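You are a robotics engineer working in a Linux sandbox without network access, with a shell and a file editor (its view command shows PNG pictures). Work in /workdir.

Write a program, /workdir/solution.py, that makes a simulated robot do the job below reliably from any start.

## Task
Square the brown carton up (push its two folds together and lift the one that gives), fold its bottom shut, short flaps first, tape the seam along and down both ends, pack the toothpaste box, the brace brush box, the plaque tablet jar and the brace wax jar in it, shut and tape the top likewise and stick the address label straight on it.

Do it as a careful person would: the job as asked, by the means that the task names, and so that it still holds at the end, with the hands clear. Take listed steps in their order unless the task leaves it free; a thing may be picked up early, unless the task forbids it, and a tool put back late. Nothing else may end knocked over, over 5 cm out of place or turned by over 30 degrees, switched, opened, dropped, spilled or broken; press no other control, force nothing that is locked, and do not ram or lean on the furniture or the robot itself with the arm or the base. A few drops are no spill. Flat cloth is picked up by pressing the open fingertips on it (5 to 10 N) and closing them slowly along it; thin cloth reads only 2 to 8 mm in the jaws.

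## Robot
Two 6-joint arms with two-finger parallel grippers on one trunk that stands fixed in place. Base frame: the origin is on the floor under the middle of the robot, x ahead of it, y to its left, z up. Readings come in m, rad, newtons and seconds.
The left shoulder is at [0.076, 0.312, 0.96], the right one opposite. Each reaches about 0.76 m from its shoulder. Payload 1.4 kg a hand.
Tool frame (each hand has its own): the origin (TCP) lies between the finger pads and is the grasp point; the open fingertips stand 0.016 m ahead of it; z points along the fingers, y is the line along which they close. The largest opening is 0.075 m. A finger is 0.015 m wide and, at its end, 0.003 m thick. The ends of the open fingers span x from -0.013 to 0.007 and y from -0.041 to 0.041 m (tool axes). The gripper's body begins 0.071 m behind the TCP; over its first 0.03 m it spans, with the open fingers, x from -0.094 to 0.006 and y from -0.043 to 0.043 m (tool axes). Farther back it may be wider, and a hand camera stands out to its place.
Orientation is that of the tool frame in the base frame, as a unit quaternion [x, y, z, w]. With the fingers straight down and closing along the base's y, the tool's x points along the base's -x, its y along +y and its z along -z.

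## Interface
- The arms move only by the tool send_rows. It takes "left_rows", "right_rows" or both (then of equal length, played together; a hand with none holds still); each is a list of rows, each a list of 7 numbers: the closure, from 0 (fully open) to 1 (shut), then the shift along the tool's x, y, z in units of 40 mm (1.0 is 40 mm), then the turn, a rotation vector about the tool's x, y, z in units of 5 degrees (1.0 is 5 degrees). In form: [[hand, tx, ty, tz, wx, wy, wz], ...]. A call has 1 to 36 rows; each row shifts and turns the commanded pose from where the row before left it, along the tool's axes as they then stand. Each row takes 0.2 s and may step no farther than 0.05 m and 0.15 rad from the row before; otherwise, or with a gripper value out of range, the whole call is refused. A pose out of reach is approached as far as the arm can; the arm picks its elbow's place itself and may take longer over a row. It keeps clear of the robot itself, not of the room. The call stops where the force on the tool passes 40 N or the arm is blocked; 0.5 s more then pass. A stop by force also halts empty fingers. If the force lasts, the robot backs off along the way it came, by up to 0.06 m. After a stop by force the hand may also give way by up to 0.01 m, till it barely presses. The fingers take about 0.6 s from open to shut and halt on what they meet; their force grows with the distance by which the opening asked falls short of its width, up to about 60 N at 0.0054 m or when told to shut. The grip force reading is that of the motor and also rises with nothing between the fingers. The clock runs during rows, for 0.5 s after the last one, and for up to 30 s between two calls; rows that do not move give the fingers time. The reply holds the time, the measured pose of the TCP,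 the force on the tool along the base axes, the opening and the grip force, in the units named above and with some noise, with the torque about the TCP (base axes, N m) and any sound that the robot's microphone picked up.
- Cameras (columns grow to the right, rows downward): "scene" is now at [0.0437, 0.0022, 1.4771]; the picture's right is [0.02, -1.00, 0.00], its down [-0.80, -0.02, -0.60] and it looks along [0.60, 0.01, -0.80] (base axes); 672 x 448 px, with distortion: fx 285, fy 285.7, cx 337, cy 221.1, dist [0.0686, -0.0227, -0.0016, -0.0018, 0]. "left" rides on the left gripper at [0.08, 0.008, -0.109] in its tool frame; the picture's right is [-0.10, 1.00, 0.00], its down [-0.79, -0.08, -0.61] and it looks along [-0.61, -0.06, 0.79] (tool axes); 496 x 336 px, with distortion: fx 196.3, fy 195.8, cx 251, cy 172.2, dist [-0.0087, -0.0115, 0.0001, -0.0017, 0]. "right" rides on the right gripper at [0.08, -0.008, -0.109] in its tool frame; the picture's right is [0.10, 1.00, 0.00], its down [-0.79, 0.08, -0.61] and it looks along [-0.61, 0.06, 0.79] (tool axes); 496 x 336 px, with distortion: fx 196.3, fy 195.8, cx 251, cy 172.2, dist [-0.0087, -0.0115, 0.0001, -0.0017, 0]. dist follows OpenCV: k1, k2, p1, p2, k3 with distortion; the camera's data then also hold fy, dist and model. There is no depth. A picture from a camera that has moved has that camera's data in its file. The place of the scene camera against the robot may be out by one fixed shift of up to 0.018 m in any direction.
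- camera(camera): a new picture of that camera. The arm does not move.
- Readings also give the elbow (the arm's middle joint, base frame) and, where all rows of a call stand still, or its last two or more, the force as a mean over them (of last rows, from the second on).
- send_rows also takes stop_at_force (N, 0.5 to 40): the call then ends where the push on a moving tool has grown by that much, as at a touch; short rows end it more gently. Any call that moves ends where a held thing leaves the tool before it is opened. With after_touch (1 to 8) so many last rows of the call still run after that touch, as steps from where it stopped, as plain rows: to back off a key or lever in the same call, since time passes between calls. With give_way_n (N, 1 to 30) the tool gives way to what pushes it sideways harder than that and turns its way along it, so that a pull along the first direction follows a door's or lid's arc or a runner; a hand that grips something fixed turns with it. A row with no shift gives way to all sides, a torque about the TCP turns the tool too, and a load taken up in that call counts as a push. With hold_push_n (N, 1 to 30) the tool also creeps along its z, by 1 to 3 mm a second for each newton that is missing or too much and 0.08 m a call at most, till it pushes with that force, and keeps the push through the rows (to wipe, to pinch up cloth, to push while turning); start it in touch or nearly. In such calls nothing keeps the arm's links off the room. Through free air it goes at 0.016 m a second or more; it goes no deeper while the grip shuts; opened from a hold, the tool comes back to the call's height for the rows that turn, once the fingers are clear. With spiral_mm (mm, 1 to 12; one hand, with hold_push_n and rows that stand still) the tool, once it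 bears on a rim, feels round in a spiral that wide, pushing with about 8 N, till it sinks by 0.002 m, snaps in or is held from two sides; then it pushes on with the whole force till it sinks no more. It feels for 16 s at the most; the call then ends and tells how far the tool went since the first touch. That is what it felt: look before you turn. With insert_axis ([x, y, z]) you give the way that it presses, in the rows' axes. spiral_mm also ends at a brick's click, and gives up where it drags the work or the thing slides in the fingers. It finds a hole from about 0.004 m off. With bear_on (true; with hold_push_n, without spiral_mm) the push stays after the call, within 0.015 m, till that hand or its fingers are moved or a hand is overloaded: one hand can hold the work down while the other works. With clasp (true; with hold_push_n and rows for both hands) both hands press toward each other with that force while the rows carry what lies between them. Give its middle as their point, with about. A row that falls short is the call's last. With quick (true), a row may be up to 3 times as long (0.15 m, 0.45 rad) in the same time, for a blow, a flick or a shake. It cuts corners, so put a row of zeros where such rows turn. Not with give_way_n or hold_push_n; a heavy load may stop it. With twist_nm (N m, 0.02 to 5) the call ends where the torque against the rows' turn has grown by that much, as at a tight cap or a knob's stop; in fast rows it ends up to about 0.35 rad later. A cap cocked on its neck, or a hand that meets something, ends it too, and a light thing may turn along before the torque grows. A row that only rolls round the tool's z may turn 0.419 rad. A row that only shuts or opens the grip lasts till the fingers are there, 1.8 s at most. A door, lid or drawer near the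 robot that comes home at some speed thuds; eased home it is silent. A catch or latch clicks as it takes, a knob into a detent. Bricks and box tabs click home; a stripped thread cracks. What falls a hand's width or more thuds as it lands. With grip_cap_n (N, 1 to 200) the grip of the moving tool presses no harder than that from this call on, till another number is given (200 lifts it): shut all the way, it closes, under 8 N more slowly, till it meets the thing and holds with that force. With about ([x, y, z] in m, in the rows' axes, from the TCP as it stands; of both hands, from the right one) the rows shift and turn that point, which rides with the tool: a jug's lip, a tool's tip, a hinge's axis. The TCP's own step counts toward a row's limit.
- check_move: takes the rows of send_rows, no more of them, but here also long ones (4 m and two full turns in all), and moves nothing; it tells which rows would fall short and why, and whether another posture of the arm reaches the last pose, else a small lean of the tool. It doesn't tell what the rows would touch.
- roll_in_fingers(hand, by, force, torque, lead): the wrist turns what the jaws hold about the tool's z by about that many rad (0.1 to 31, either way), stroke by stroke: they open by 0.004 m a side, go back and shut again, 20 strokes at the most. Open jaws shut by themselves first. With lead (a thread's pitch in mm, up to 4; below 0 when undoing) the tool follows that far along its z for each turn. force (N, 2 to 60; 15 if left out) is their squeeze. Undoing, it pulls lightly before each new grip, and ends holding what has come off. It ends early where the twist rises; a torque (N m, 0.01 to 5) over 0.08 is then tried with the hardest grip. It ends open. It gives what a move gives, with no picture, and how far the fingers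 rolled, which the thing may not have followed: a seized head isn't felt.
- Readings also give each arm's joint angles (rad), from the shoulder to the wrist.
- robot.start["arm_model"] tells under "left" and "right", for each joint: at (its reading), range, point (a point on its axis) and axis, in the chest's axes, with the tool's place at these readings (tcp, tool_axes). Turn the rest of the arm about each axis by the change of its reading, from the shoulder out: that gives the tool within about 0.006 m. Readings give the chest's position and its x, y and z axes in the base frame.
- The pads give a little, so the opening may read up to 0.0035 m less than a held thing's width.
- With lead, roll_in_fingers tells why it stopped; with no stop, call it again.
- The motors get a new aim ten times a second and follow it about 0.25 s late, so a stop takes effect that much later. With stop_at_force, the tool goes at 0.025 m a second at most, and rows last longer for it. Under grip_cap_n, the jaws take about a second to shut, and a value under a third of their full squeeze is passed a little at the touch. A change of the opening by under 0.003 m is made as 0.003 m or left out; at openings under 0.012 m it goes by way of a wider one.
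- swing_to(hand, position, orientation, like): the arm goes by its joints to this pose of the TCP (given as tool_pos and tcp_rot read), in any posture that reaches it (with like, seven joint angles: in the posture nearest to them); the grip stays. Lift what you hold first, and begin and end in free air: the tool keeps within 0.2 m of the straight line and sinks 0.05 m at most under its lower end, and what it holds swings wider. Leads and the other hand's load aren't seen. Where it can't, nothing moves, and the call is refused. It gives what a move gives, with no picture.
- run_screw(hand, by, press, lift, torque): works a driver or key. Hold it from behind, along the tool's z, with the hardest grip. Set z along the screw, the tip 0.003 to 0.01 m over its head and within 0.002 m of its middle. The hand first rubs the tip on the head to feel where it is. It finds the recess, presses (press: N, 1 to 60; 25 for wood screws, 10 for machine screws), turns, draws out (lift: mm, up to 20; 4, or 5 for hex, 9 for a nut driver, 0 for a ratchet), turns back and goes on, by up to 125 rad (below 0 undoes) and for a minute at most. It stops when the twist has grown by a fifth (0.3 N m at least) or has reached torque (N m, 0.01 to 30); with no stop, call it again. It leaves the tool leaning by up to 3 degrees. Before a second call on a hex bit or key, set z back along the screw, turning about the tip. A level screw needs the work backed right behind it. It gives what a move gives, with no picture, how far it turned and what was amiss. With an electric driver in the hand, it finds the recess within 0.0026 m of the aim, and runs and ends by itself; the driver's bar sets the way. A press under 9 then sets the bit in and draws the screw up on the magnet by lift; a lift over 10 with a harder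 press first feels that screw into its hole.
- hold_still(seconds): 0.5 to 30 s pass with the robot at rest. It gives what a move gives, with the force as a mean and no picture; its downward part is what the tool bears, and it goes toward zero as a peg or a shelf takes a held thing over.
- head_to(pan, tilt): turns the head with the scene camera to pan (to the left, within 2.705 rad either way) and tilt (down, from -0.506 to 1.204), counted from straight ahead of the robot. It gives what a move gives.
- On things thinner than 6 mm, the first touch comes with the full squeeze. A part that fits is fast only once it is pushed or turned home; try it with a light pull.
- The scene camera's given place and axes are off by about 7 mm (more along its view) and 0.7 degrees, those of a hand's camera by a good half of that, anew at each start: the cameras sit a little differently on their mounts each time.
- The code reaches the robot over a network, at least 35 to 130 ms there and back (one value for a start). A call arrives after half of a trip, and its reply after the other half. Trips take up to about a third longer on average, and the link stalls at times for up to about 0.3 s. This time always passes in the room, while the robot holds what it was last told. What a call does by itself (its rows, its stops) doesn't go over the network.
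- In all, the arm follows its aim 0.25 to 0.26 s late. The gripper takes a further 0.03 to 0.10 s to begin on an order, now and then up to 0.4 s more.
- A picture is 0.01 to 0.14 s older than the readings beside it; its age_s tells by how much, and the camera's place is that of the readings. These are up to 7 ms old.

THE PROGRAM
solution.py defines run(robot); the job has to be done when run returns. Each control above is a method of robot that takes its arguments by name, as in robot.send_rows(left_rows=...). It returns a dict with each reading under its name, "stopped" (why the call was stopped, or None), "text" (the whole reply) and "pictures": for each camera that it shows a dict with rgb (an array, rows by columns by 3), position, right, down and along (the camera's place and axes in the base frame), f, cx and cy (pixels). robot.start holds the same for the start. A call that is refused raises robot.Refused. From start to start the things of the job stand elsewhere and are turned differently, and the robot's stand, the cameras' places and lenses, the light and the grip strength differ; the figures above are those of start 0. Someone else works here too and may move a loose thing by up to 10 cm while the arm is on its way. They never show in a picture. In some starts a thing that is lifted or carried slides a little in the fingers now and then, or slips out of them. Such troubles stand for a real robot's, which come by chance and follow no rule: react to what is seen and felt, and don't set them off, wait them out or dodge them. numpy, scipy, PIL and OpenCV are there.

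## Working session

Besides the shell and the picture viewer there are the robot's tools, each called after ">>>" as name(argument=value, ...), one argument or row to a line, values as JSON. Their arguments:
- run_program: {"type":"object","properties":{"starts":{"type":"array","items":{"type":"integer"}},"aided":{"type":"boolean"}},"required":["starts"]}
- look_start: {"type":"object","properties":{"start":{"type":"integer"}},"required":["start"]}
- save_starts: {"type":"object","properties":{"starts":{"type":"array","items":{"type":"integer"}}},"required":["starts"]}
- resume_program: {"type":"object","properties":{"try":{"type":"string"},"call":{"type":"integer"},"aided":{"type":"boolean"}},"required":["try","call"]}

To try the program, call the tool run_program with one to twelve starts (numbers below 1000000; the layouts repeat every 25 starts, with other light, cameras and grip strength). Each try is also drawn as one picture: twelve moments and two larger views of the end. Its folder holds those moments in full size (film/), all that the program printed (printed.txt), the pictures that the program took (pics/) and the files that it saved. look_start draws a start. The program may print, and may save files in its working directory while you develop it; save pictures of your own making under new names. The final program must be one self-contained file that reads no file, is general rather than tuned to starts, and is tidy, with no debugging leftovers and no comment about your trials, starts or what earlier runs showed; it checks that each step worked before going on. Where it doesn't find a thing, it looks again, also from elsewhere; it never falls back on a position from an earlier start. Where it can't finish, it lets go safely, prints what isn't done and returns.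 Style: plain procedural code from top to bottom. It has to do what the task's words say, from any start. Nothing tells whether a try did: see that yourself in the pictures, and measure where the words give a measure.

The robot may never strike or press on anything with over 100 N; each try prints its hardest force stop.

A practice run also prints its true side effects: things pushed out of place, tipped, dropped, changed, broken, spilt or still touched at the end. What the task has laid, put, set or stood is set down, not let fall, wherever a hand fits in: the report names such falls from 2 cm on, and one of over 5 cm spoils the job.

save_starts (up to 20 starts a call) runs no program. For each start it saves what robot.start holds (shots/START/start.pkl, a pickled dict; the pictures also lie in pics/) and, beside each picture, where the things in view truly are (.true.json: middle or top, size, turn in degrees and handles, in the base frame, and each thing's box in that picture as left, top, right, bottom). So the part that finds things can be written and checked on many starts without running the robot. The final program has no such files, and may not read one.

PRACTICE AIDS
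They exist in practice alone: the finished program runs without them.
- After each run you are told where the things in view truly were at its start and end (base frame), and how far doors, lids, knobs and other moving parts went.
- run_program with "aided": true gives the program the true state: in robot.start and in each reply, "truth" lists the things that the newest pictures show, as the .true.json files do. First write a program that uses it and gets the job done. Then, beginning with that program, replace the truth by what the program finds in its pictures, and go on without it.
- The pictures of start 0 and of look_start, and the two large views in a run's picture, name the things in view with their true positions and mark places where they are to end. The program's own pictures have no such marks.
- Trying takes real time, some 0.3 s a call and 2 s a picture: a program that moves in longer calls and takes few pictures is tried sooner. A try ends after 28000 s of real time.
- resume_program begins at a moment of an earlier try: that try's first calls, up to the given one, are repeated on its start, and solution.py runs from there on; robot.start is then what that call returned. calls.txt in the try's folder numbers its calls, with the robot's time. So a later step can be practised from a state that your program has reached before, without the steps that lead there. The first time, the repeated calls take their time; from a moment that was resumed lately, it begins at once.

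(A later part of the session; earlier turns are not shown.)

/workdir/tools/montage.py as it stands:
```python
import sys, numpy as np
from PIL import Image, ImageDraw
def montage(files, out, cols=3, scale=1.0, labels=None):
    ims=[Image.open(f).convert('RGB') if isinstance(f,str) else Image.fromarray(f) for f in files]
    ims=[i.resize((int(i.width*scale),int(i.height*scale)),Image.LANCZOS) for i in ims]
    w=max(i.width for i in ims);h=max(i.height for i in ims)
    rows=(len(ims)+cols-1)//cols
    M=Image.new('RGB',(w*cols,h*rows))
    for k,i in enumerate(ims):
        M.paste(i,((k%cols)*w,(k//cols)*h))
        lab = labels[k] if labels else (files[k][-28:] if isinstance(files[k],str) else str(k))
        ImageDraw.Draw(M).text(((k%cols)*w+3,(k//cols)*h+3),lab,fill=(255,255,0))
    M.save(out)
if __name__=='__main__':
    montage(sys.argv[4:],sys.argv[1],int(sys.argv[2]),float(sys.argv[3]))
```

>>> run_program(
  starts=[6000,6101,6204,6306,6407,6509,6610,6712,6815,6916,7017,7118],
)

```text
start 6000: the program ran to its end; ended at 1300 s after 547 calls; force stops 0; side effects: none; picture: runs/143_start6000/film.png
truly, at the start (base frame, m): brown carton middle [0.487, 0.011, 0.742], turned -85.0 degrees; toothpaste box middle [0.608, 0.24, 0.759], turned -90.0 degrees; brown carton inside top [0.443, 0.007, 0.813], turned -85.0 degrees; brace brush box middle [0.525, 0.24, 0.755], turned -90.0 degrees; plaque tablet jar middle [0.43, 0.28, 0.764], turned -90.0 degrees; brace wax jar middle [0.43, 0.202, 0.76], turned -90.0 degrees; address label middle [0.503, -0.472, 0.815], turned -88.0 degrees; brown carton back bottom flap middle [0.414, -0.136, 0.751], turned to 0.0 degrees (shut 90.0, open 0.0); brown carton front bottom flap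 middle [0.401, 0.003, 0.742], turned to 0.0 degrees (shut 90.0, open 0.0); brown carton left bottom flap middle [0.402, 0.034, 0.748], turned to 0.0 degrees (shut 90.0, open 0.0); folded teal t-shirt middle [0.494, 0.482, 0.792], turned -90.0 degrees; folded teal t-shirt middle [0.495, 0.483, 0.771], turned -89.0 degrees; brown carton back wall middle [0.5, -0.128, 0.751], turned to 178.0 degrees (shut 90.0, open 0.0); folded teal t-shirt middle [0.499, 0.476, 0.75], turned -91.0 degrees; brown carton left wall middle [0.485, 0.041, 0.748], turned to 2.0 degrees (shut 90.0, open 0.0); brown carton back top flap middle [0.586, -0.121, 0.751], turned to 0.0 degrees (shut 90.0, open 0.0)
truly, at the end (base frame, m): brown carton middle [0.493, 0.041, 0.792], turned -36.0 degrees; brown carton inside top [0.452, -0.018, 0.748], turned -36.0 degrees; address label middle [0.438, -0.044, 0.845], turned 55.0 degrees; folded teal t-shirt middle [0.494, 0.482, 0.792], turned -90.0 degrees; folded teal t-shirt middle [0.495, 0.483, 0.771], turned -89.0 degrees; folded teal t-shirt middle [0.499, 0.476, 0.75], turned -91.0 degrees; label feeder middle [0.535, -0.471, 0.777], turned -88.0 degrees; red tape gun middle [0.506, -0.295, 0.769], turned -3.0 degrees; white goods tray middle [0.51, 0.24, 0.745], turned -90.0 degrees
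truly, parts that move: brown carton back bottom flap turns from 90 (shut) to 0 (open) degrees: 0 at the start, -20.7 to 90.4 on the way, 90.2 at the end; brown carton front bottom flap turns from 90 (shut) to 0 (open) degrees: 0 at the start, -1.5 to 90.4 on the way, 90.1 at the end; brown carton left bottom flap turns from 90 (shut) to 0 (open) degrees: 0 at the start, 0 to 164.2 on the way, 89.9 at the end; brown carton back wall turns from 90 (shut) to 0 (open) degrees: 178 at the start, 45 to 178 on the way, 92.8 at the end; brown carton left wall turns from 90 (shut) to 0 (open) degrees: 2 at the start, 2 to 135 on the way, 87.2 at the end; brown carton back top flap turns from 90 (shut) to 0 (open) degrees: 0 at the start, -0.8 to 90.4 on the way, 90.3 at the end; brown carton left top flap turns from 90 (shut) to 0 (open) degrees: 0 at the start, 0 to 164.1 on the way, 90.7 at the end; brown carton front top flap turns from 90 (shut) to 0 (open) degrees: 0 at the start, -13.9 to 90.4 on the way, 90.3 at the end
The carton is packed, taped and labelled.

start 6101: the program ran to its end; ended at 1317 s after 550 calls; force stops 0; side effects: none; picture: runs/143_start6101/film.png
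truly, at the start (base frame, m): brown carton middle [0.454, 0.01, 0.742], turned -90.0 degrees; toothpaste box middle [0.559, 0.249, 0.759], turned -91.0 degrees; brown carton inside top [0.409, 0.01, 0.813], turned -90.0 degrees; brace brush box middle [0.476, 0.251, 0.755], turned -91.0 degrees; plaque tablet jar middle [0.382, 0.292, 0.764], turned -91.0 degrees; brace wax jar middle [0.381, 0.214, 0.76], turned -91.0 degrees; address label middle [0.452, -0.475, 0.815], turned -99.0 degrees; brown carton back bottom flap middle [0.368, -0.13, 0.751], turned to 0.0 degrees (shut 90.0, open 0.0); brown carton front bottom flap middle [0.367, 0.01, 0.742], turned to 0.0 degrees (shut 90.0, open 0.0); brown carton left bottom flap middle [0.371, 0.04, 0.748], turned to 0.0 degrees (shut 90.0, open 0.0); folded teal t-shirt middle [0.444, 0.482, 0.792], turned -90.0 degrees; brown carton back wall middle [0.454, -0.13, 0.751], turned to 178.0 degrees (shut 90.0, open 0.0); folded teal t-shirt middle [0.445, 0.483, 0.771], turned -89.0 degrees; folded teal t-shirt middle [0.449, 0.476, 0.75], turned -91.0 degrees; brown carton left wall middle [0.454, 0.04, 0.748], turned to 2.0 degrees (shut 90.0, open 0.0); brown carton back top flap middle [0.54, -0.13, 0.751], turned to 0.0 degrees (shut 90.0, open 0.0)
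truly, at the end (base frame, m): brown carton middle [0.503, 0.058, 0.792], turned -34.0 degrees; brown carton inside top [0.463, -0.001, 0.748], turned -34.0 degrees; address label middle [0.45, -0.029, 0.845], turned 56.0 degrees; folded teal t-shirt middle [0.444, 0.482, 0.792], turned -90.0 degrees; folded teal t-shirt middle [0.445, 0.483, 0.771], turned -89.0 degrees; folded teal t-shirt middle [0.449, 0.476, 0.75], turned -91.0 degrees; label feeder middle [0.483, -0.479, 0.777], turned -99.0 degrees; red tape gun middle [0.463, -0.3, 0.769], turned 2.0 degrees; white goods tray middle [0.461, 0.251, 0.745], turned -91.0 degrees
truly, parts that move: brown carton back bottom flap turns from 90 (shut) to 0 (open) degrees: 0 at the start, -22.4 to 90.4 on the way, 90.2 at the end; brown carton front bottom flap turns from 90 (shut) to 0 (open) degrees: 0 at the start, -0.3 to 90.4 on the way, 90.1 at the end; brown carton left bottom flap turns from 90 (shut) to 0 (open) degrees: 0 at the start, 0 to 165.3 on the way, 89.7 at the end; brown carton back wall turns from 90 (shut) to 0 (open) degrees: 178 at the start, 45 to 178 on the way, 92.8 at the end; brown carton left wall turns from 90 (shut) to 0 (open) degrees: 2 at the start, 2 to 135 on the way, 87.2 at the end; brown carton back top flap turns from 90 (shut) to 0 (open) degrees: 0 at the start, -0.3 to 90.4 on the way, 90.3 at the end; brown carton left top flap turns from 90 (shut) to 0 (open) degrees: 0 at the start, 0 to 164.9 on the way, 90.7 at the end; brown carton front top flap turns from 90 (shut) to 0 (open) degrees: 0 at the start, -15.2 to 90.4 on the way, 90.3 at the end
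The carton is packed, taped and labelled.

start 6204: the program ran to its end; ended at 1280 s after 537 calls; force stops 0; side effects: none; picture: runs/143_start6204/film.png
truly, at the start (base frame, m): toothpaste box middle [0.658, 0.34, 0.759], turned -90.0 degrees; brown carton inside top [0.484, 0.11, 0.813], turned -84.0 degrees; brace brush box middle [0.575, 0.34, 0.755], turned -90.0 degrees; plaque tablet jar middle [0.48, 0.38, 0.764], turned -90.0 degrees; brace wax jar middle [0.48, 0.302, 0.76], turned -90.0 degrees; address label middle [0.514, -0.378, 0.815], turned -86.0 degrees; label feeder middle [0.546, -0.376, 0.777], turned -86.0 degrees; red tape gun middle [0.573, -0.198, 0.769], turned -5.0 degrees; brown carton right bottom flap middle [0.464, -0.063, 0.744], turned to -0.0 degrees (shut 90.0, open 0.0); brown carton back bottom flap middle [0.457, -0.033, 0.751], turned to 0.0 degrees (shut 90.0, open 0.0); brown carton left bottom flap middle [0.444, 0.136, 0.748], turned to 0.0 degrees (shut 90.0, open 0.0); brown carton back wall middle [0.543, -0.025, 0.751], turned to 178.0 degrees (shut 90.0, open 0.0); brown carton front bottom flap middle [0.443, 0.106, 0.742], turned to 0.0 degrees (shut 90.0, open 0.0); brown carton left wall middle [0.526, 0.144, 0.748], turned to 2.0 degrees (shut 90.0, open 0.0); brown carton back top flap middle [0.629, -0.016, 0.751], turned to 0.0 degrees (shut 90.0, open 0.0); white goods tray middle [0.56, 0.34, 0.745], turned -90.0 degrees
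truly, at the end (base frame, m): brown carton middle [0.503, 0.072, 0.792], turned -36.0 degrees; brown carton inside top [0.461, 0.013, 0.748], turned -36.0 degrees; address label middle [0.446, -0.014, 0.845], turned 54.0 degrees; folded teal t-shirt middle [0.544, 0.582, 0.792], turned -90.0 degrees; label feeder middle [0.546, -0.376, 0.777], turned -86.0 degrees; folded teal t-shirt middle [0.545, 0.583, 0.771], turned -89.0 degrees; folded teal t-shirt middle [0.549, 0.576, 0.75], turned -91.0 degrees; white goods tray middle [0.56, 0.34, 0.745], turned -90.0 degrees
truly, parts that move: brown carton right bottom flap turns from 90 (shut) to 0 (open) degrees: -0 at the start, -0 to 165.8 on the way, 89.7 at the end; brown carton back bottom flap turns from 90 (shut) to 0 (open) degrees: 0 at the start, -18.1 to 90.4 on the way, 90.2 at the end; brown carton left bottom flap turns from 90 (shut) to 0 (open) degrees: 0 at the start, 0 to 164.8 on the way, 89.8 at the end; brown carton back wall turns from 90 (shut) to 0 (open) degrees: 178 at the start, 45 to 178 on the way, 92.8 at the end; brown carton front bottom flap turns from 90 (shut) to 0 (open) degrees: 0 at the start, -1.1 to 90.3 on the way, 90 at the end; brown carton left wall turns from 90 (shut) to 0 (open) degrees: 2 at the start, 2 to 135 on the way, 87.2 at the end; brown carton back top flap turns from 90 (shut) to 0 (open) degrees: 0 at the start, -0.6 to 90.3 on the way, 90.3 at the end; brown carton left top flap turns from 90 (shut) to 0 (open) degrees: 0 at the start, 0 to 164.4 on the way, 90.3 at the end
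The carton is packed, taped and labelled.

start 6306: the program ran to its end; ended at 1412 s after 606 calls; force stops 0; side effects: none; picture: runs/143_start6306/film.png
truly, at the start (base frame, m): toothpaste box middle [0.558, 0.29, 0.759], turned -90.0 degrees; brown carton inside top [0.378, 0.054, 0.813], turned -82.0 degrees; brace brush box middle [0.475, 0.29, 0.755], turned -90.0 degrees; plaque tablet jar middle [0.38, 0.33, 0.764], turned -90.0 degrees; brace wax jar middle [0.38, 0.252, 0.76], turned -90.0 degrees; address label middle [0.509, -0.435, 0.815], turned -87.0 degrees; brown carton back bottom flap middle [0.357, -0.09, 0.751], turned to 0.0 degrees (shut 90.0, open 0.0); brown carton front bottom flap middle [0.336, 0.048, 0.742], turned to 0.0 degrees (shut 90.0, open 0.0); brown carton left bottom flap middle [0.336, 0.079, 0.748], turned to 0.0 degrees (shut 90.0, open 0.0); white goods tray middle [0.46, 0.29, 0.745], turned -90.0 degrees; brown carton left wall middle [0.417, 0.091, 0.748], turned to 2.0 degrees (shut 90.0, open 0.0); brown carton back wall middle [0.442, -0.078, 0.751], turned to 178.0 degrees (shut 90.0, open 0.0); brown carton left top flap middle [0.499, 0.103, 0.748], turned to 0.0 degrees (shut 90.0, open 0.0); brown carton front top flap middle [0.507, 0.074, 0.742], turned to 0.0 degrees (shut 90.0, open 0.0); brown carton back top flap middle [0.528, -0.065, 0.751], turned to 0.0 degrees (shut 90.0, open 0.0); folded teal t-shirt middle [0.444, 0.532, 0.792], turned -90.0 degrees
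truly, at the end (base frame, m): brown carton middle [0.5, 0.085, 0.792], turned -33.0 degrees; address label middle [0.449, -0.002, 0.845], turned 58.0 degrees; folded teal t-shirt middle [0.444, 0.532, 0.792], turned -90.0 degrees; folded teal t-shirt middle [0.445, 0.533, 0.771], turned -89.0 degrees; folded teal t-shirt middle [0.449, 0.526, 0.75], turned -91.0 degrees; label feeder middle [0.541, -0.434, 0.777], turned -87.0 degrees; white goods tray middle [0.46, 0.29, 0.745], turned -90.0 degrees; red tape gun middle [0.474, -0.283, 0.769], turned 3.0 degrees
truly, parts that move: brown carton back bottom flap turns from 90 (shut) to 0 (open) degrees: 0 at the start, -21 to 90.4 on the way, 90.1 at the end; brown carton front bottom flap turns from 90 (shut) to 0 (open) degrees: 0 at the start, -0.4 to 90.3 on the way, 90 at the end; brown carton left bottom flap turns from 90 (shut) to 0 (open) degrees: 0 at the start, 0 to 164.4 on the way, 89.7 at the end; brown carton left wall turns from 90 (shut) to 0 (open) degrees: 2 at the start, 2 to 135 on the way, 87.2 at the end; brown carton back wall turns from 90 (shut) to 0 (open) degrees: 178 at the start, 45 to 178 on the way, 92.8 at the end; brown carton left top flap turns from 90 (shut) to 0 (open) degrees: 0 at the start, 0 to 135.8 on the way, 89.9 at the end; brown carton front top flap turns from 90 (shut) to 0 (open) degrees: 0 at the start, -14.3 to 90.4 on the way, 90.3 at the end; brown carton back top flap turns from 90 (shut) to 0 (open) degrees: 0 at the start, -0.1 to 90.3 on the way, 90.2 at the end
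The carton is packed, taped and labelled.

start 6407: the program ran to its end; ended at 1326 s after 549 calls; force stops 0; side effects: none; picture: runs/143_start6407/film.png
truly, at the start (base frame, m): toothpaste box middle [0.658, 0.34, 0.759], turned -90.0 degrees; brown carton inside top [0.483, 0.083, 0.813], turned -76.0 degrees; brace brush box middle [0.575, 0.34, 0.755], turned -90.0 degrees; plaque tablet jar middle [0.48, 0.38, 0.764], turned -90.0 degrees; brace wax jar middle [0.48, 0.302, 0.76], turned -90.0 degrees; address label middle [0.427, -0.38, 0.815], turned -88.0 degrees; brown carton front bottom flap middle [0.442, 0.073, 0.742], turned to 0.0 degrees (shut 90.0, open 0.0); brown carton back bottom flap middle [0.475, -0.063, 0.751], turned to 0.0 degrees (shut 90.0, open 0.0); brown carton left bottom flap middle [0.439, 0.104, 0.748], turned to 0.0 degrees (shut 90.0, open 0.0); brown carton back wall middle [0.559, -0.042, 0.751], turned to 178.0 degrees (shut 90.0, open 0.0); brown carton left wall middle [0.519, 0.123, 0.748], turned to 2.0 degrees (shut 90.0, open 0.0); white goods tray middle [0.56, 0.34, 0.745], turned -90.0 degrees; red tape gun middle [0.545, -0.209, 0.769], turned 3.0 degrees; brown carton left top flap middle [0.599, 0.142, 0.748], turned to 0.0 degrees (shut 90.0, open 0.0); brown carton back top flap middle [0.643, -0.022, 0.751], turned to 0.0 degrees (shut 90.0, open 0.0); label feeder middle [0.459, -0.379, 0.777], turned -88.0 degrees
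truly, at the end (base frame, m): brown carton middle [0.509, 0.073, 0.792], turned -37.0 degrees; address label middle [0.446, -0.008, 0.845], turned 53.0 degrees; label feeder middle [0.459, -0.379, 0.777], turned -88.0 degrees; folded teal t-shirt middle [0.544, 0.582, 0.792], turned -90.0 degrees; folded teal t-shirt middle [0.545, 0.583, 0.771], turned -89.0 degrees; folded teal t-shirt middle [0.549, 0.576, 0.75], turned -91.0 degrees; white goods tray middle [0.56, 0.34, 0.745], turned -90.0 degrees
truly, parts that move: brown carton front bottom flap turns from 90 (shut) to 0 (open) degrees: 0 at the start, -1.5 to 90.4 on the way, 90.1 at the end; brown carton back bottom flap turns from 90 (shut) to 0 (open) degrees: 0 at the start, -18.6 to 90.4 on the way, 90.2 at the end; brown carton left bottom flap turns from 90 (shut) to 0 (open) degrees: 0 at the start, 0 to 164.6 on the way, 89.8 at the end; brown carton back wall turns from 90 (shut) to 0 (open) degrees: 178 at the start, 45 to 178 on the way, 92.8 at the end; brown carton left wall turns from 90 (shut) to 0 (open) degrees: 2 at the start, 2 to 135 on the way, 87.2 at the end; brown carton left top flap turns from 90 (shut) to 0 (open) degrees: 0 at the start, 0 to 164.2 on the way, 90.4 at the end; brown carton back top flap turns from 90 (shut) to 0 (open) degrees: 0 at the start, -0.4 to 90.4 on the way, 90.3 at the end; brown carton front top flap turns from 90 (shut) to 0 (open) degrees: 0 at the start, -15.4 to 90.3 on the way, 90.3 at the end
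The carton is packed, taped and labelled.

start 6509: the program ran to its end; ended at 1248 s after 524 calls; force stops 0; side effects: none; picture: runs/143_start6509/film.png
truly, at the start (base frame, m): brown carton middle [0.381, -0.007, 0.742], turned -86.0 degrees; toothpaste box middle [0.508, 0.24, 0.759], turned -90.0 degrees; brown carton inside top [0.337, -0.01, 0.813], turned -86.0 degrees; brace brush box middle [0.425, 0.24, 0.755], turned -90.0 degrees; plaque tablet jar middle [0.33, 0.28, 0.764], turned -90.0 degrees; brace wax jar middle [0.33, 0.202, 0.76], turned -90.0 degrees; address label middle [0.422, -0.474, 0.815], turned -89.0 degrees; brown carton back bottom flap middle [0.304, -0.152, 0.751], turned to 0.0 degrees (shut 90.0, open 0.0); brown carton back wall middle [0.39, -0.146, 0.751], turned to 178.0 degrees (shut 90.0, open 0.0); white goods tray middle [0.41, 0.24, 0.745], turned -90.0 degrees; brown carton front bottom flap middle [0.295, -0.012, 0.742], turned to 0.0 degrees (shut 90.0, open 0.0); brown carton left bottom flap middle [0.297, 0.018, 0.748], turned to 0.0 degrees (shut 90.0, open 0.0); brown carton left wall middle [0.379, 0.023, 0.748], turned to 2.0 degrees (shut 90.0, open 0.0); brown carton back top flap middle [0.476, -0.141, 0.751], turned to 0.0 degrees (shut 90.0, open 0.0); brown carton left top flap middle [0.462, 0.028, 0.748], turned to 0.0 degrees (shut 90.0, open 0.0); red tape gun middle [0.41, -0.312, 0.769], turned 8.0 degrees
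truly, at the end (base frame, m): brown carton middle [0.479, 0.05, 0.792], turned -34.0 degrees; brown carton inside top [0.438, -0.009, 0.748], turned -34.0 degrees; address label middle [0.424, -0.036, 0.845], turned 56.0 degrees; folded teal t-shirt middle [0.394, 0.482, 0.792], turned -90.0 degrees; folded teal t-shirt middle [0.395, 0.483, 0.771], turned -89.0 degrees; folded teal t-shirt middle [0.399, 0.476, 0.75], turned -91.0 degrees; label feeder middle [0.454, -0.473, 0.777], turned -89.0 degrees; red tape gun middle [0.407, -0.313, 0.769], turned 7.0 degrees; white goods tray middle [0.41, 0.24, 0.745], turned -90.0 degrees
truly, parts that move: brown carton back bottom flap turns from 90 (shut) to 0 (open) degrees: 0 at the start, -17.9 to 90.4 on the way, 90.3 at the end; brown carton back wall turns from 90 (shut) to 0 (open) degrees: 178 at the start, 45 to 178 on the way, 92.8 at the end; brown carton front bottom flap turns from 90 (shut) to 0 (open) degrees: 0 at the start, -1.3 to 90.4 on the way, 90.1 at the end; brown carton left bottom flap turns from 90 (shut) to 0 (open) degrees: 0 at the start, 0 to 163.7 on the way, 89.8 at the end; brown carton left wall turns from 90 (shut) to 0 (open) degrees: 2 at the start, 2 to 135 on the way, 87.2 at the end; brown carton back top flap turns from 90 (shut) to 0 (open) degrees: 0 at the start, -1.2 to 90.3 on the way, 90.3 at the end; brown carton left top flap turns from 90 (shut) to 0 (open) degrees: 0 at the start, 0 to 163.3 on the way, 90.5 at the end; brown carton front top flap turns from 90 (shut) to 0 (open) degrees: 0 at the start, -17.4 to 90.4 on the way, 90.3 at the end
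The carton is packed, taped and labelled.

start 6610: the program ran to its end; ended at 1416 s after 610 calls; force stops 0; side effects: none; picture: runs/143_start6610/film.png
truly, at the start (base frame, m): brown carton middle [0.496, 0.056, 0.742], turned -79.0 degrees; toothpaste box middle [0.608, 0.29, 0.759], turned -90.0 degrees; brown carton inside top [0.452, 0.047, 0.813], turned -79.0 degrees; brace brush box middle [0.525, 0.29, 0.755], turned -90.0 degrees; plaque tablet jar middle [0.43, 0.33, 0.764], turned -90.0 degrees; brace wax jar middle [0.43, 0.252, 0.76], turned -90.0 degrees; address label middle [0.445, -0.432, 0.815], turned -95.0 degrees; brown carton back bottom flap middle [0.439, -0.098, 0.751], turned to 0.0 degrees (shut 90.0, open 0.0); brown carton front bottom flap middle [0.411, 0.039, 0.742], turned to 0.0 degrees (shut 90.0, open 0.0); brown carton left bottom flap middle [0.409, 0.069, 0.748], turned to 0.0 degrees (shut 90.0, open 0.0); folded teal t-shirt middle [0.494, 0.532, 0.792], turned -90.0 degrees; folded teal t-shirt middle [0.495, 0.533, 0.771], turned -89.0 degrees; brown carton back wall middle [0.523, -0.082, 0.751], turned to 178.0 degrees (shut 90.0, open 0.0); folded teal t-shirt middle [0.499, 0.526, 0.75], turned -91.0 degrees; brown carton left wall middle [0.49, 0.085, 0.748], turned to 2.0 degrees (shut 90.0, open 0.0); red tape gun middle [0.502, -0.26, 0.769], turned 6.0 degrees
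truly, at the end (base frame, m): brown carton middle [0.495, 0.083, 0.792], turned -28.0 degrees; brown carton inside top [0.46, 0.02, 0.748], turned -28.0 degrees; address label middle [0.451, -0.01, 0.845], turned 62.0 degrees; label feeder middle [0.476, -0.435, 0.777], turned -95.0 degrees; folded teal t-shirt middle [0.494, 0.532, 0.792], turned -90.0 degrees; folded teal t-shirt middle [0.495, 0.533, 0.771], turned -89.0 degrees; folded teal t-shirt middle [0.499, 0.526, 0.75], turned -91.0 degrees; white goods tray middle [0.51, 0.29, 0.745], turned -90.0 degrees; red tape gun middle [0.508, -0.264, 0.769], turned 5.0 degrees
truly, parts that move: brown carton back bottom flap turns from 90 (shut) to 0 (open) degrees: 0 at the start, -14.8 to 90.4 on the way, 90.2 at the end; brown carton front bottom flap turns from 90 (shut) to 0 (open) degrees: 0 at the start, -1.5 to 90.4 on the way, 90 at the end; brown carton left bottom flap turns from 90 (shut) to 0 (open) degrees: 0 at the start, 0 to 163.9 on the way, 89.8 at the end; brown carton back wall turns from 90 (shut) to 0 (open) degrees: 178 at the start, 45 to 178 on the way, 92.8 at the end; brown carton left wall turns from 90 (shut) to 0 (open) degrees: 2 at the start, 2 to 135 on the way, 87.2 at the end; brown carton left top flap turns from 90 (shut) to 0 (open) degrees: 0 at the start, 0 to 164.2 on the way, 90.6 at the end; brown carton front top flap turns from 90 (shut) to 0 (open) degrees: 0 at the start, -12.1 to 90.4 on the way, 90.3 at the end; brown carton back top flap turns from 90 (shut) to 0 (open) degrees: 0 at the start, -0.7 to 90.4 on the way, 90.3 at the end
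The carton is packed, taped and labelled.

start 6712: the program ran to its end; ended at 1381 s after 579 calls; force stops 2, the hardest at 44 N; side effects: none; picture: runs/143_start6712/film.png
truly, at the start (base frame, m): brown carton middle [0.408, -0.007, 0.742], turned -94.0 degrees; toothpaste box middle [0.558, 0.24, 0.759], turned -90.0 degrees; brown carton inside top [0.364, -0.003, 0.813], turned -94.0 degrees; brace brush box middle [0.475, 0.24, 0.755], turned -90.0 degrees; plaque tablet jar middle [0.38, 0.28, 0.764], turned -90.0 degrees; brace wax jar middle [0.38, 0.202, 0.76], turned -90.0 degrees; address label middle [0.408, -0.468, 0.815], turned -92.0 degrees; label feeder middle [0.44, -0.469, 0.777], turned -92.0 degrees; folded teal t-shirt middle [0.444, 0.482, 0.792], turned -90.0 degrees; folded teal t-shirt middle [0.445, 0.483, 0.771], turned -89.0 degrees; folded teal t-shirt middle [0.449, 0.476, 0.75], turned -91.0 degrees; red tape gun middle [0.47, -0.32, 0.769], turned -1.0 degrees; brown carton right wall middle [0.396, -0.176, 0.744], turned to 2.0 degrees (shut 90.0, open 0.0); brown carton right bottom flap middle [0.314, -0.17, 0.744], turned to -0.0 degrees (shut 90.0, open 0.0); brown carton right top flap middle [0.479, -0.182, 0.744], turned to -0.0 degrees (shut 90.0, open 0.0); white goods tray middle [0.46, 0.24, 0.745], turned -90.0 degrees
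truly, at the end (base frame, m): brown carton middle [0.485, 0.044, 0.792], turned -36.0 degrees; brown carton inside top [0.443, -0.014, 0.748], turned -36.0 degrees; address label middle [0.43, -0.042, 0.845], turned 54.0 degrees; folded teal t-shirt middle [0.444, 0.482, 0.792], turned -90.0 degrees; label feeder middle [0.44, -0.469, 0.777], turned -92.0 degrees; folded teal t-shirt middle [0.445, 0.483, 0.771], turned -89.0 degrees; folded teal t-shirt middle [0.449, 0.476, 0.75], turned -91.0 degrees; red tape gun middle [0.467, -0.324, 0.769], turned -2.0 degrees; white goods tray middle [0.46, 0.24, 0.745], turned -90.0 degrees
truly, parts that move: brown carton right wall turns from 90 (shut) to 0 (open) degrees: 2 at the start, 2 to 135 on the way, 87.2 at the end; brown carton right bottom flap turns from 90 (shut) to 0 (open) degrees: -0 at the start, -0 to 164.7 on the way, 89.7 at the end; brown carton right top flap turns from 90 (shut) to 0 (open) degrees: -0 at the start, -0 to 165 on the way, 90.4 at the end; brown carton back bottom flap turns from 90 (shut) to 0 (open) degrees: 0 at the start, -17.5 to 90.4 on the way, 90.2 at the end; brown carton left bottom flap turns from 90 (shut) to 0 (open) degrees: 0 at the start, 0 to 164.3 on the way, 89.8 at the end; brown carton front bottom flap turns from 90 (shut) to 0 (open) degrees: 0 at the start, -1.5 to 90.4 on the way, 90.1 at the end; brown carton left wall turns from 90 (shut) to 0 (open) degrees: 2 at the start, 2 to 135 on the way, 87.2 at the end; brown carton back wall turns from 90 (shut) to 0 (open) degrees: 178 at the start, 45 to 178 on the way, 92.8 at the end
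The carton is packed, taped and labelled.

start 6815: the program ran to its end; ended at 1289 s after 547 calls; force stops 0; side effects: none; picture: runs/143_start6815/film.png
truly, at the start (base frame, m): brown carton middle [0.515, 0.02, 0.742], turned -90.0 degrees; toothpaste box middle [0.608, 0.24, 0.759], turned -90.0 degrees; brown carton inside top [0.47, 0.02, 0.813], turned -90.0 degrees; brace brush box middle [0.525, 0.24, 0.755], turned -90.0 degrees; plaque tablet jar middle [0.43, 0.28, 0.764], turned -90.0 degrees; brace wax jar middle [0.43, 0.202, 0.76], turned -90.0 degrees; address label middle [0.431, -0.486, 0.815], turned -92.0 degrees; brown carton back bottom flap middle [0.429, -0.12, 0.751], turned to 0.0 degrees (shut 90.0, open 0.0); brown carton front bottom flap middle [0.429, 0.02, 0.742], turned to 0.0 degrees (shut 90.0, open 0.0); brown carton left bottom flap middle [0.433, 0.05, 0.748], turned to 0.0 degrees (shut 90.0, open 0.0); folded teal t-shirt middle [0.494, 0.482, 0.792], turned -90.0 degrees; folded teal t-shirt middle [0.495, 0.483, 0.771], turned -89.0 degrees; folded teal t-shirt middle [0.499, 0.476, 0.75], turned -91.0 degrees; brown carton back wall middle [0.515, -0.12, 0.751], turned to 178.0 degrees (shut 90.0, open 0.0); brown carton left wall middle [0.515, 0.05, 0.748], turned to 2.0 degrees (shut 90.0, open 0.0); brown carton back top flap middle [0.601, -0.12, 0.751], turned to 0.0 degrees (shut 90.0, open 0.0)
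truly, at the end (base frame, m): brown carton middle [0.5, 0.052, 0.792], turned -35.0 degrees; brown carton inside top [0.458, -0.007, 0.748], turned -35.0 degrees; address label middle [0.443, -0.035, 0.845], turned 55.0 degrees; label feeder middle [0.463, -0.487, 0.777], turned -92.0 degrees; folded teal t-shirt middle [0.494, 0.482, 0.792], turned -90.0 degrees; folded teal t-shirt middle [0.495, 0.483, 0.771], turned -89.0 degrees; folded teal t-shirt middle [0.499, 0.476, 0.75], turned -91.0 degrees; red tape gun middle [0.517, -0.318, 0.769], turned 3.0 degrees; white goods tray middle [0.51, 0.24, 0.745], turned -90.0 degrees
truly, parts that move: brown carton back bottom flap turns from 90 (shut) to 0 (open) degrees: 0 at the start, -14.8 to 90.4 on the way, 90.2 at the end; brown carton front bottom flap turns from 90 (shut) to 0 (open) degrees: 0 at the start, -0.3 to 90.4 on the way, 90 at the end; brown carton left bottom flap turns from 90 (shut) to 0 (open) degrees: 0 at the start, 0 to 163.9 on the way, 89.8 at the end; brown carton back wall turns from 90 (shut) to 0 (open) degrees: 178 at the start, 45 to 178 on the way, 92.8 at the end; brown carton left wall turns from 90 (shut) to 0 (open) degrees: 2 at the start, 2 to 135 on the way, 87.2 at the end; brown carton back top flap turns from 90 (shut) to 0 (open) degrees: 0 at the start, -0.7 to 90.4 on the way, 90.3 at the end; brown carton left top flap turns from 90 (shut) to 0 (open) degrees: 0 at the start, 0 to 163.5 on the way, 90.6 at the end; brown carton front top flap turns from 90 (shut) to 0 (open) degrees: 0 at the start, -14.5 to 90.4 on the way, 90.3 at the end
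The carton is packed, taped and labelled.

start 6916: the program ran to its end; ended at 1330 s after 548 calls; force stops 0; side effects: none; picture: runs/143_start6916/film.png
truly, at the start (base frame, m): toothpaste box middle [0.508, 0.24, 0.759], turned -90.0 degrees; brown carton inside top [0.37, 0.02, 0.813], turned -90.0 degrees; brace brush box middle [0.425, 0.24, 0.755], turned -90.0 degrees; plaque tablet jar middle [0.33, 0.28, 0.764], turned -90.0 degrees; brace wax jar middle [0.33, 0.202, 0.76], turned -90.0 degrees; address label middle [0.359, -0.48, 0.815], turned -90.0 degrees; brown carton back bottom flap middle [0.329, -0.12, 0.751], turned to 0.0 degrees (shut 90.0, open 0.0); brown carton front bottom flap middle [0.329, 0.02, 0.742], turned to 0.0 degrees (shut 90.0, open 0.0); brown carton left bottom flap middle [0.333, 0.05, 0.748], turned to 0.0 degrees (shut 90.0, open 0.0); brown carton back wall middle [0.415, -0.12, 0.751], turned to 178.0 degrees (shut 90.0, open 0.0); brown carton left wall middle [0.415, 0.05, 0.748], turned to 2.0 degrees (shut 90.0, open 0.0); white goods tray middle [0.41, 0.24, 0.745], turned -90.0 degrees; brown carton back top flap middle [0.501, -0.12, 0.751], turned to 0.0 degrees (shut 90.0, open 0.0); brown carton front top flap middle [0.501, 0.02, 0.742], turned to 0.0 degrees (shut 90.0, open 0.0); brown carton left top flap middle [0.497, 0.05, 0.748], turned to 0.0 degrees (shut 90.0, open 0.0); red tape gun middle [0.425, -0.33, 0.769], turned 0.0 degrees
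truly, at the end (base frame, m): brown carton middle [0.486, 0.05, 0.792], turned -35.0 degrees; brown carton inside top [0.445, -0.009, 0.748], turned -35.0 degrees; address label middle [0.43, -0.037, 0.845], turned 55.0 degrees; folded teal t-shirt middle [0.394, 0.482, 0.792], turned -90.0 degrees; label feeder middle [0.391, -0.48, 0.777], turned -90.0 degrees; folded teal t-shirt middle [0.395, 0.483, 0.771], turned -89.0 degrees; folded teal t-shirt middle [0.399, 0.476, 0.75], turned -91.0 degrees; red tape gun middle [0.424, -0.331, 0.769], turned -1.0 degrees; white goods tray middle [0.41, 0.24, 0.745], turned -90.0 degrees
truly, parts that move: brown carton back bottom flap turns from 90 (shut) to 0 (open) degrees: 0 at the start, -16.2 to 90.4 on the way, 90.2 at the end; brown carton front bottom flap turns from 90 (shut) to 0 (open) degrees: 0 at the start, -1.5 to 90.4 on the way, 90.1 at the end; brown carton left bottom flap turns from 90 (shut) to 0 (open) degrees: 0 at the start, 0 to 163.6 on the way, 89.8 at the end; brown carton back wall turns from 90 (shut) to 0 (open) degrees: 178 at the start, 45 to 178 on the way, 92.8 at the end; brown carton left wall turns from 90 (shut) to 0 (open) degrees: 2 at the start, 2 to 135 on the way, 87.2 at the end; brown carton back top flap turns from 90 (shut) to 0 (open) degrees: 0 at the start, -0.4 to 90.3 on the way, 90.2 at the end; brown carton front top flap turns from 90 (shut) to 0 (open) degrees: 0 at the start, -16.7 to 90.4 on the way, 90.3 at the end; brown carton left top flap turns from 90 (shut) to 0 (open) degrees: 0 at the start, 0 to 164.3 on the way, 90.4 at the end
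The carton is packed, taped and labelled.

start 7017: the program ran to its end; ended at 1308 s after 523 calls; force stops 0; side effects: none; picture: runs/143_start7017/film.png
truly, at the start (base frame, m): brown carton middle [0.441, -0.041, 0.742], turned -80.0 degrees; toothpaste box middle [0.558, 0.19, 0.759], turned -90.0 degrees; brown carton inside top [0.397, -0.048, 0.813], turned -80.0 degrees; brace brush box middle [0.475, 0.19, 0.755], turned -90.0 degrees; plaque tablet jar middle [0.38, 0.23, 0.764], turned -90.0 degrees; brace wax jar middle [0.38, 0.152, 0.76], turned -90.0 degrees; address label middle [0.396, -0.533, 0.815], turned -81.0 degrees; brown carton left bottom flap middle [0.354, -0.025, 0.748], turned to 0.0 degrees (shut 90.0, open 0.0); folded teal t-shirt middle [0.444, 0.432, 0.792], turned -90.0 degrees; brown carton front bottom flap middle [0.356, -0.055, 0.742], turned to 0.0 degrees (shut 90.0, open 0.0); folded teal t-shirt middle [0.445, 0.433, 0.771], turned -89.0 degrees; brown carton back bottom flap middle [0.379, -0.193, 0.751], turned to 0.0 degrees (shut 90.0, open 0.0); folded teal t-shirt middle [0.449, 0.426, 0.75], turned -91.0 degrees; brown carton left wall middle [0.436, -0.011, 0.748], turned to 2.0 degrees (shut 90.0, open 0.0); brown carton back wall middle [0.464, -0.179, 0.751], turned to 178.0 degrees (shut 90.0, open 0.0); brown carton left top flap middle [0.517, 0.003, 0.748], turned to 0.0 degrees (shut 90.0, open 0.0)
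truly, at the end (base frame, m): brown carton middle [0.486, -0.004, 0.792], turned -33.0 degrees; address label middle [0.434, -0.093, 0.845], turned 57.0 degrees; folded teal t-shirt middle [0.444, 0.432, 0.792], turned -90.0 degrees; label feeder middle [0.428, -0.528, 0.777], turned -81.0 degrees; folded teal t-shirt middle [0.445, 0.433, 0.771], turned -89.0 degrees; folded teal t-shirt middle [0.449, 0.426, 0.75], turned -91.0 degrees; red tape gun middle [0.474, -0.369, 0.769], turned -3.0 degrees; brown carton back wall middle [0.413, -0.128, 0.792], turned to 92.8 degrees (shut 90.0, open 0.0); brown carton back top flap middle [0.433, -0.098, 0.843], turned to 90.3 degrees (shut 90.0, open 0.0); white goods tray middle [0.46, 0.19, 0.745], turned -90.0 degrees
truly, parts that move: brown carton left bottom flap turns from 90 (shut) to 0 (open) degrees: 0 at the start, 0 to 164.6 on the way, 89.7 at the end; brown carton front bottom flap turns from 90 (shut) to 0 (open) degrees: 0 at the start, -0.4 to 90.4 on the way, 90.1 at the end; brown carton back bottom flap turns from 90 (shut) to 0 (open) degrees: 0 at the start, -21.9 to 90.4 on the way, 90.2 at the end; brown carton left wall turns from 90 (shut) to 0 (open) degrees: 2 at the start, 2 to 135 on the way, 87.2 at the end; brown carton back wall turns from 90 (shut) to 0 (open) degrees: 178 at the start, 45 to 178 on the way, 92.8 at the end; brown carton left top flap turns from 90 (shut) to 0 (open) degrees: 0 at the start, 0 to 164.1 on the way, 90.6 at the end; brown carton front top flap turns from 90 (shut) to 0 (open) degrees: 0 at the start, -17.8 to 90.3 on the way, 90.3 at the end; brown carton back top flap turns from 90 (shut) to 0 (open) degrees: 0 at the start, -0.8 to 90.4 on the way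, 90.3 at the end
The carton is packed, taped and labelled.

start 7118: the program ran to its end; ended at 1357 s after 546 calls; force stops 0; side effects: none; picture: runs/143_start7118/film.png
truly, at the start (base frame, m): toothpaste box middle [0.665, 0.252, 0.759], turned -92.0 degrees; brown carton inside top [0.463, 0.02, 0.813], turned -91.0 degrees; brace brush box middle [0.582, 0.255, 0.755], turned -92.0 degrees; plaque tablet jar middle [0.488, 0.297, 0.764], turned -92.0 degrees; brace wax jar middle [0.486, 0.219, 0.76], turned -92.0 degrees; address label middle [0.548, -0.487, 0.815], turned -85.0 degrees; brown carton back bottom flap middle [0.419, -0.12, 0.751], turned to 0.0 degrees (shut 90.0, open 0.0); brown carton front bottom flap middle [0.421, 0.02, 0.742], turned to 0.0 degrees (shut 90.0, open 0.0); brown carton left bottom flap middle [0.426, 0.05, 0.748], turned to 0.0 degrees (shut 90.0, open 0.0); brown carton back wall middle [0.506, -0.121, 0.751], turned to 178.0 degrees (shut 90.0, open 0.0); brown carton left wall middle [0.508, 0.049, 0.748], turned to 2.0 degrees (shut 90.0, open 0.0); folded teal t-shirt middle [0.544, 0.482, 0.792], turned -90.0 degrees; folded teal t-shirt middle [0.545, 0.483, 0.771], turned -89.0 degrees; brown carton back top flap middle [0.592, -0.122, 0.751], turned to 0.0 degrees (shut 90.0, open 0.0); brown carton left top flap middle [0.591, 0.048, 0.748], turned to 0.0 degrees (shut 90.0, open 0.0); folded teal t-shirt middle [0.549, 0.476, 0.75], turned -91.0 degrees
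truly, at the end (base frame, m): brown carton middle [0.503, 0.065, 0.792], turned -37.0 degrees; brown carton inside top [0.46, 0.008, 0.748], turned -37.0 degrees; address label middle [0.447, -0.022, 0.845], turned 53.0 degrees; folded teal t-shirt middle [0.544, 0.483, 0.792], turned -90.0 degrees; folded teal t-shirt middle [0.545, 0.483, 0.771], turned -89.0 degrees; folded teal t-shirt middle [0.549, 0.476, 0.75], turned -91.0 degrees; label feeder middle [0.579, -0.484, 0.777], turned -85.0 degrees; red tape gun middle [0.551, -0.335, 0.769], turned -3.0 degrees
truly, parts that move: brown carton back bottom flap turns from 90 (shut) to 0 (open) degrees: 0 at the start, -17 to 90.4 on the way, 90.2 at the end; brown carton front bottom flap turns from 90 (shut) to 0 (open) degrees: 0 at the start, -1.5 to 90.4 on the way, 90.1 at the end; brown carton left bottom flap turns from 90 (shut) to 0 (open) degrees: 0 at the start, 0 to 164.9 on the way, 89.8 at the end; brown carton back wall turns from 90 (shut) to 0 (open) degrees: 178 at the start, 45 to 178 on the way, 92.8 at the end; brown carton left wall turns from 90 (shut) to 0 (open) degrees: 2 at the start, 2 to 135 on the way, 87.2 at the end; brown carton back top flap turns from 90 (shut) to 0 (open) degrees: 0 at the start, -0.4 to 90.3 on the way, 90.3 at the end; brown carton left top flap turns from 90 (shut) to 0 (open) degrees: 0 at the start, 0 to 163.9 on the way, 90.9 at the end; brown carton front top flap turns from 90 (shut) to 0 (open) degrees: 0 at the start, -16.1 to 90.4 on the way, 90.3 at the end
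The carton is packed, taped and labelled.
```

```bash
cd /workdir; cat tmp/ends.py; cat tmp/inside.py; python3 tmp/ends.py 143 6000 6101 6204 6306 6407 6509; cp tmp/m.png tmp/m1.png; python3 tmp/ends.py 143 6610 6712 6815 6916 7017 7118; cp tmp/m.png tmp/m2.png; ls runs/143_start6712; grep -n -i "stop\|thud\|left the\|slip" runs/143_start*/calls.txt | cut -c1-250 | head -30; head -5 runs/143_start6712/calls.txt
```

```text
import sys,glob,os,cv2,numpy as np
sys.path[:0]=['/workdir/tools']
from montage import montage
run=int(sys.argv[1]); starts=sys.argv[2:] or [d.split('start')[1] for d in sorted(glob.glob(f'/workdir/runs/{run:03d}_start*'))]
ims=[];L=[]
for s in starts:
    d=f'/workdir/runs/{run:03d}_start{s}'
    im=cv2.imread(d+'/film.png')[...,::-1]
    ims.append(im[600:1000]); L.append(s)
montage(ims,'/workdir/tmp/m.png',1,1.0,L)
exec(open('/workdir/dev/o.py').read())
import glob,re
ims=[];L=[]
for run in map(int,sys.argv[1:]):
    for d in sorted(glob.glob(f'/workdir/runs/{run:03d}_start*')):
        s=int(d.split('start')[1]); log=open(d+'/log.txt').read()
        m=re.search(r'\[(\d+)\] MARK brace wax',log)
        if not m: continue
        n=int(m[1]); D=[x for x in pics(run,s) if x['name']=='left' and x['n']<=n][-1]
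        ims.append(D['P']['rgb'][0:170,140:350].copy()); L.append(str(s))
montage(ims,'/workdir/tmp/m.png',6,1.2,L)
calls.txt
film
film.png
pics
printed.txt
solution.py
1 1.8 s send_rows
2 3.1 s head_to
3 3.2 s camera
4 8.1 s send_rows
5 8.2 s camera
```

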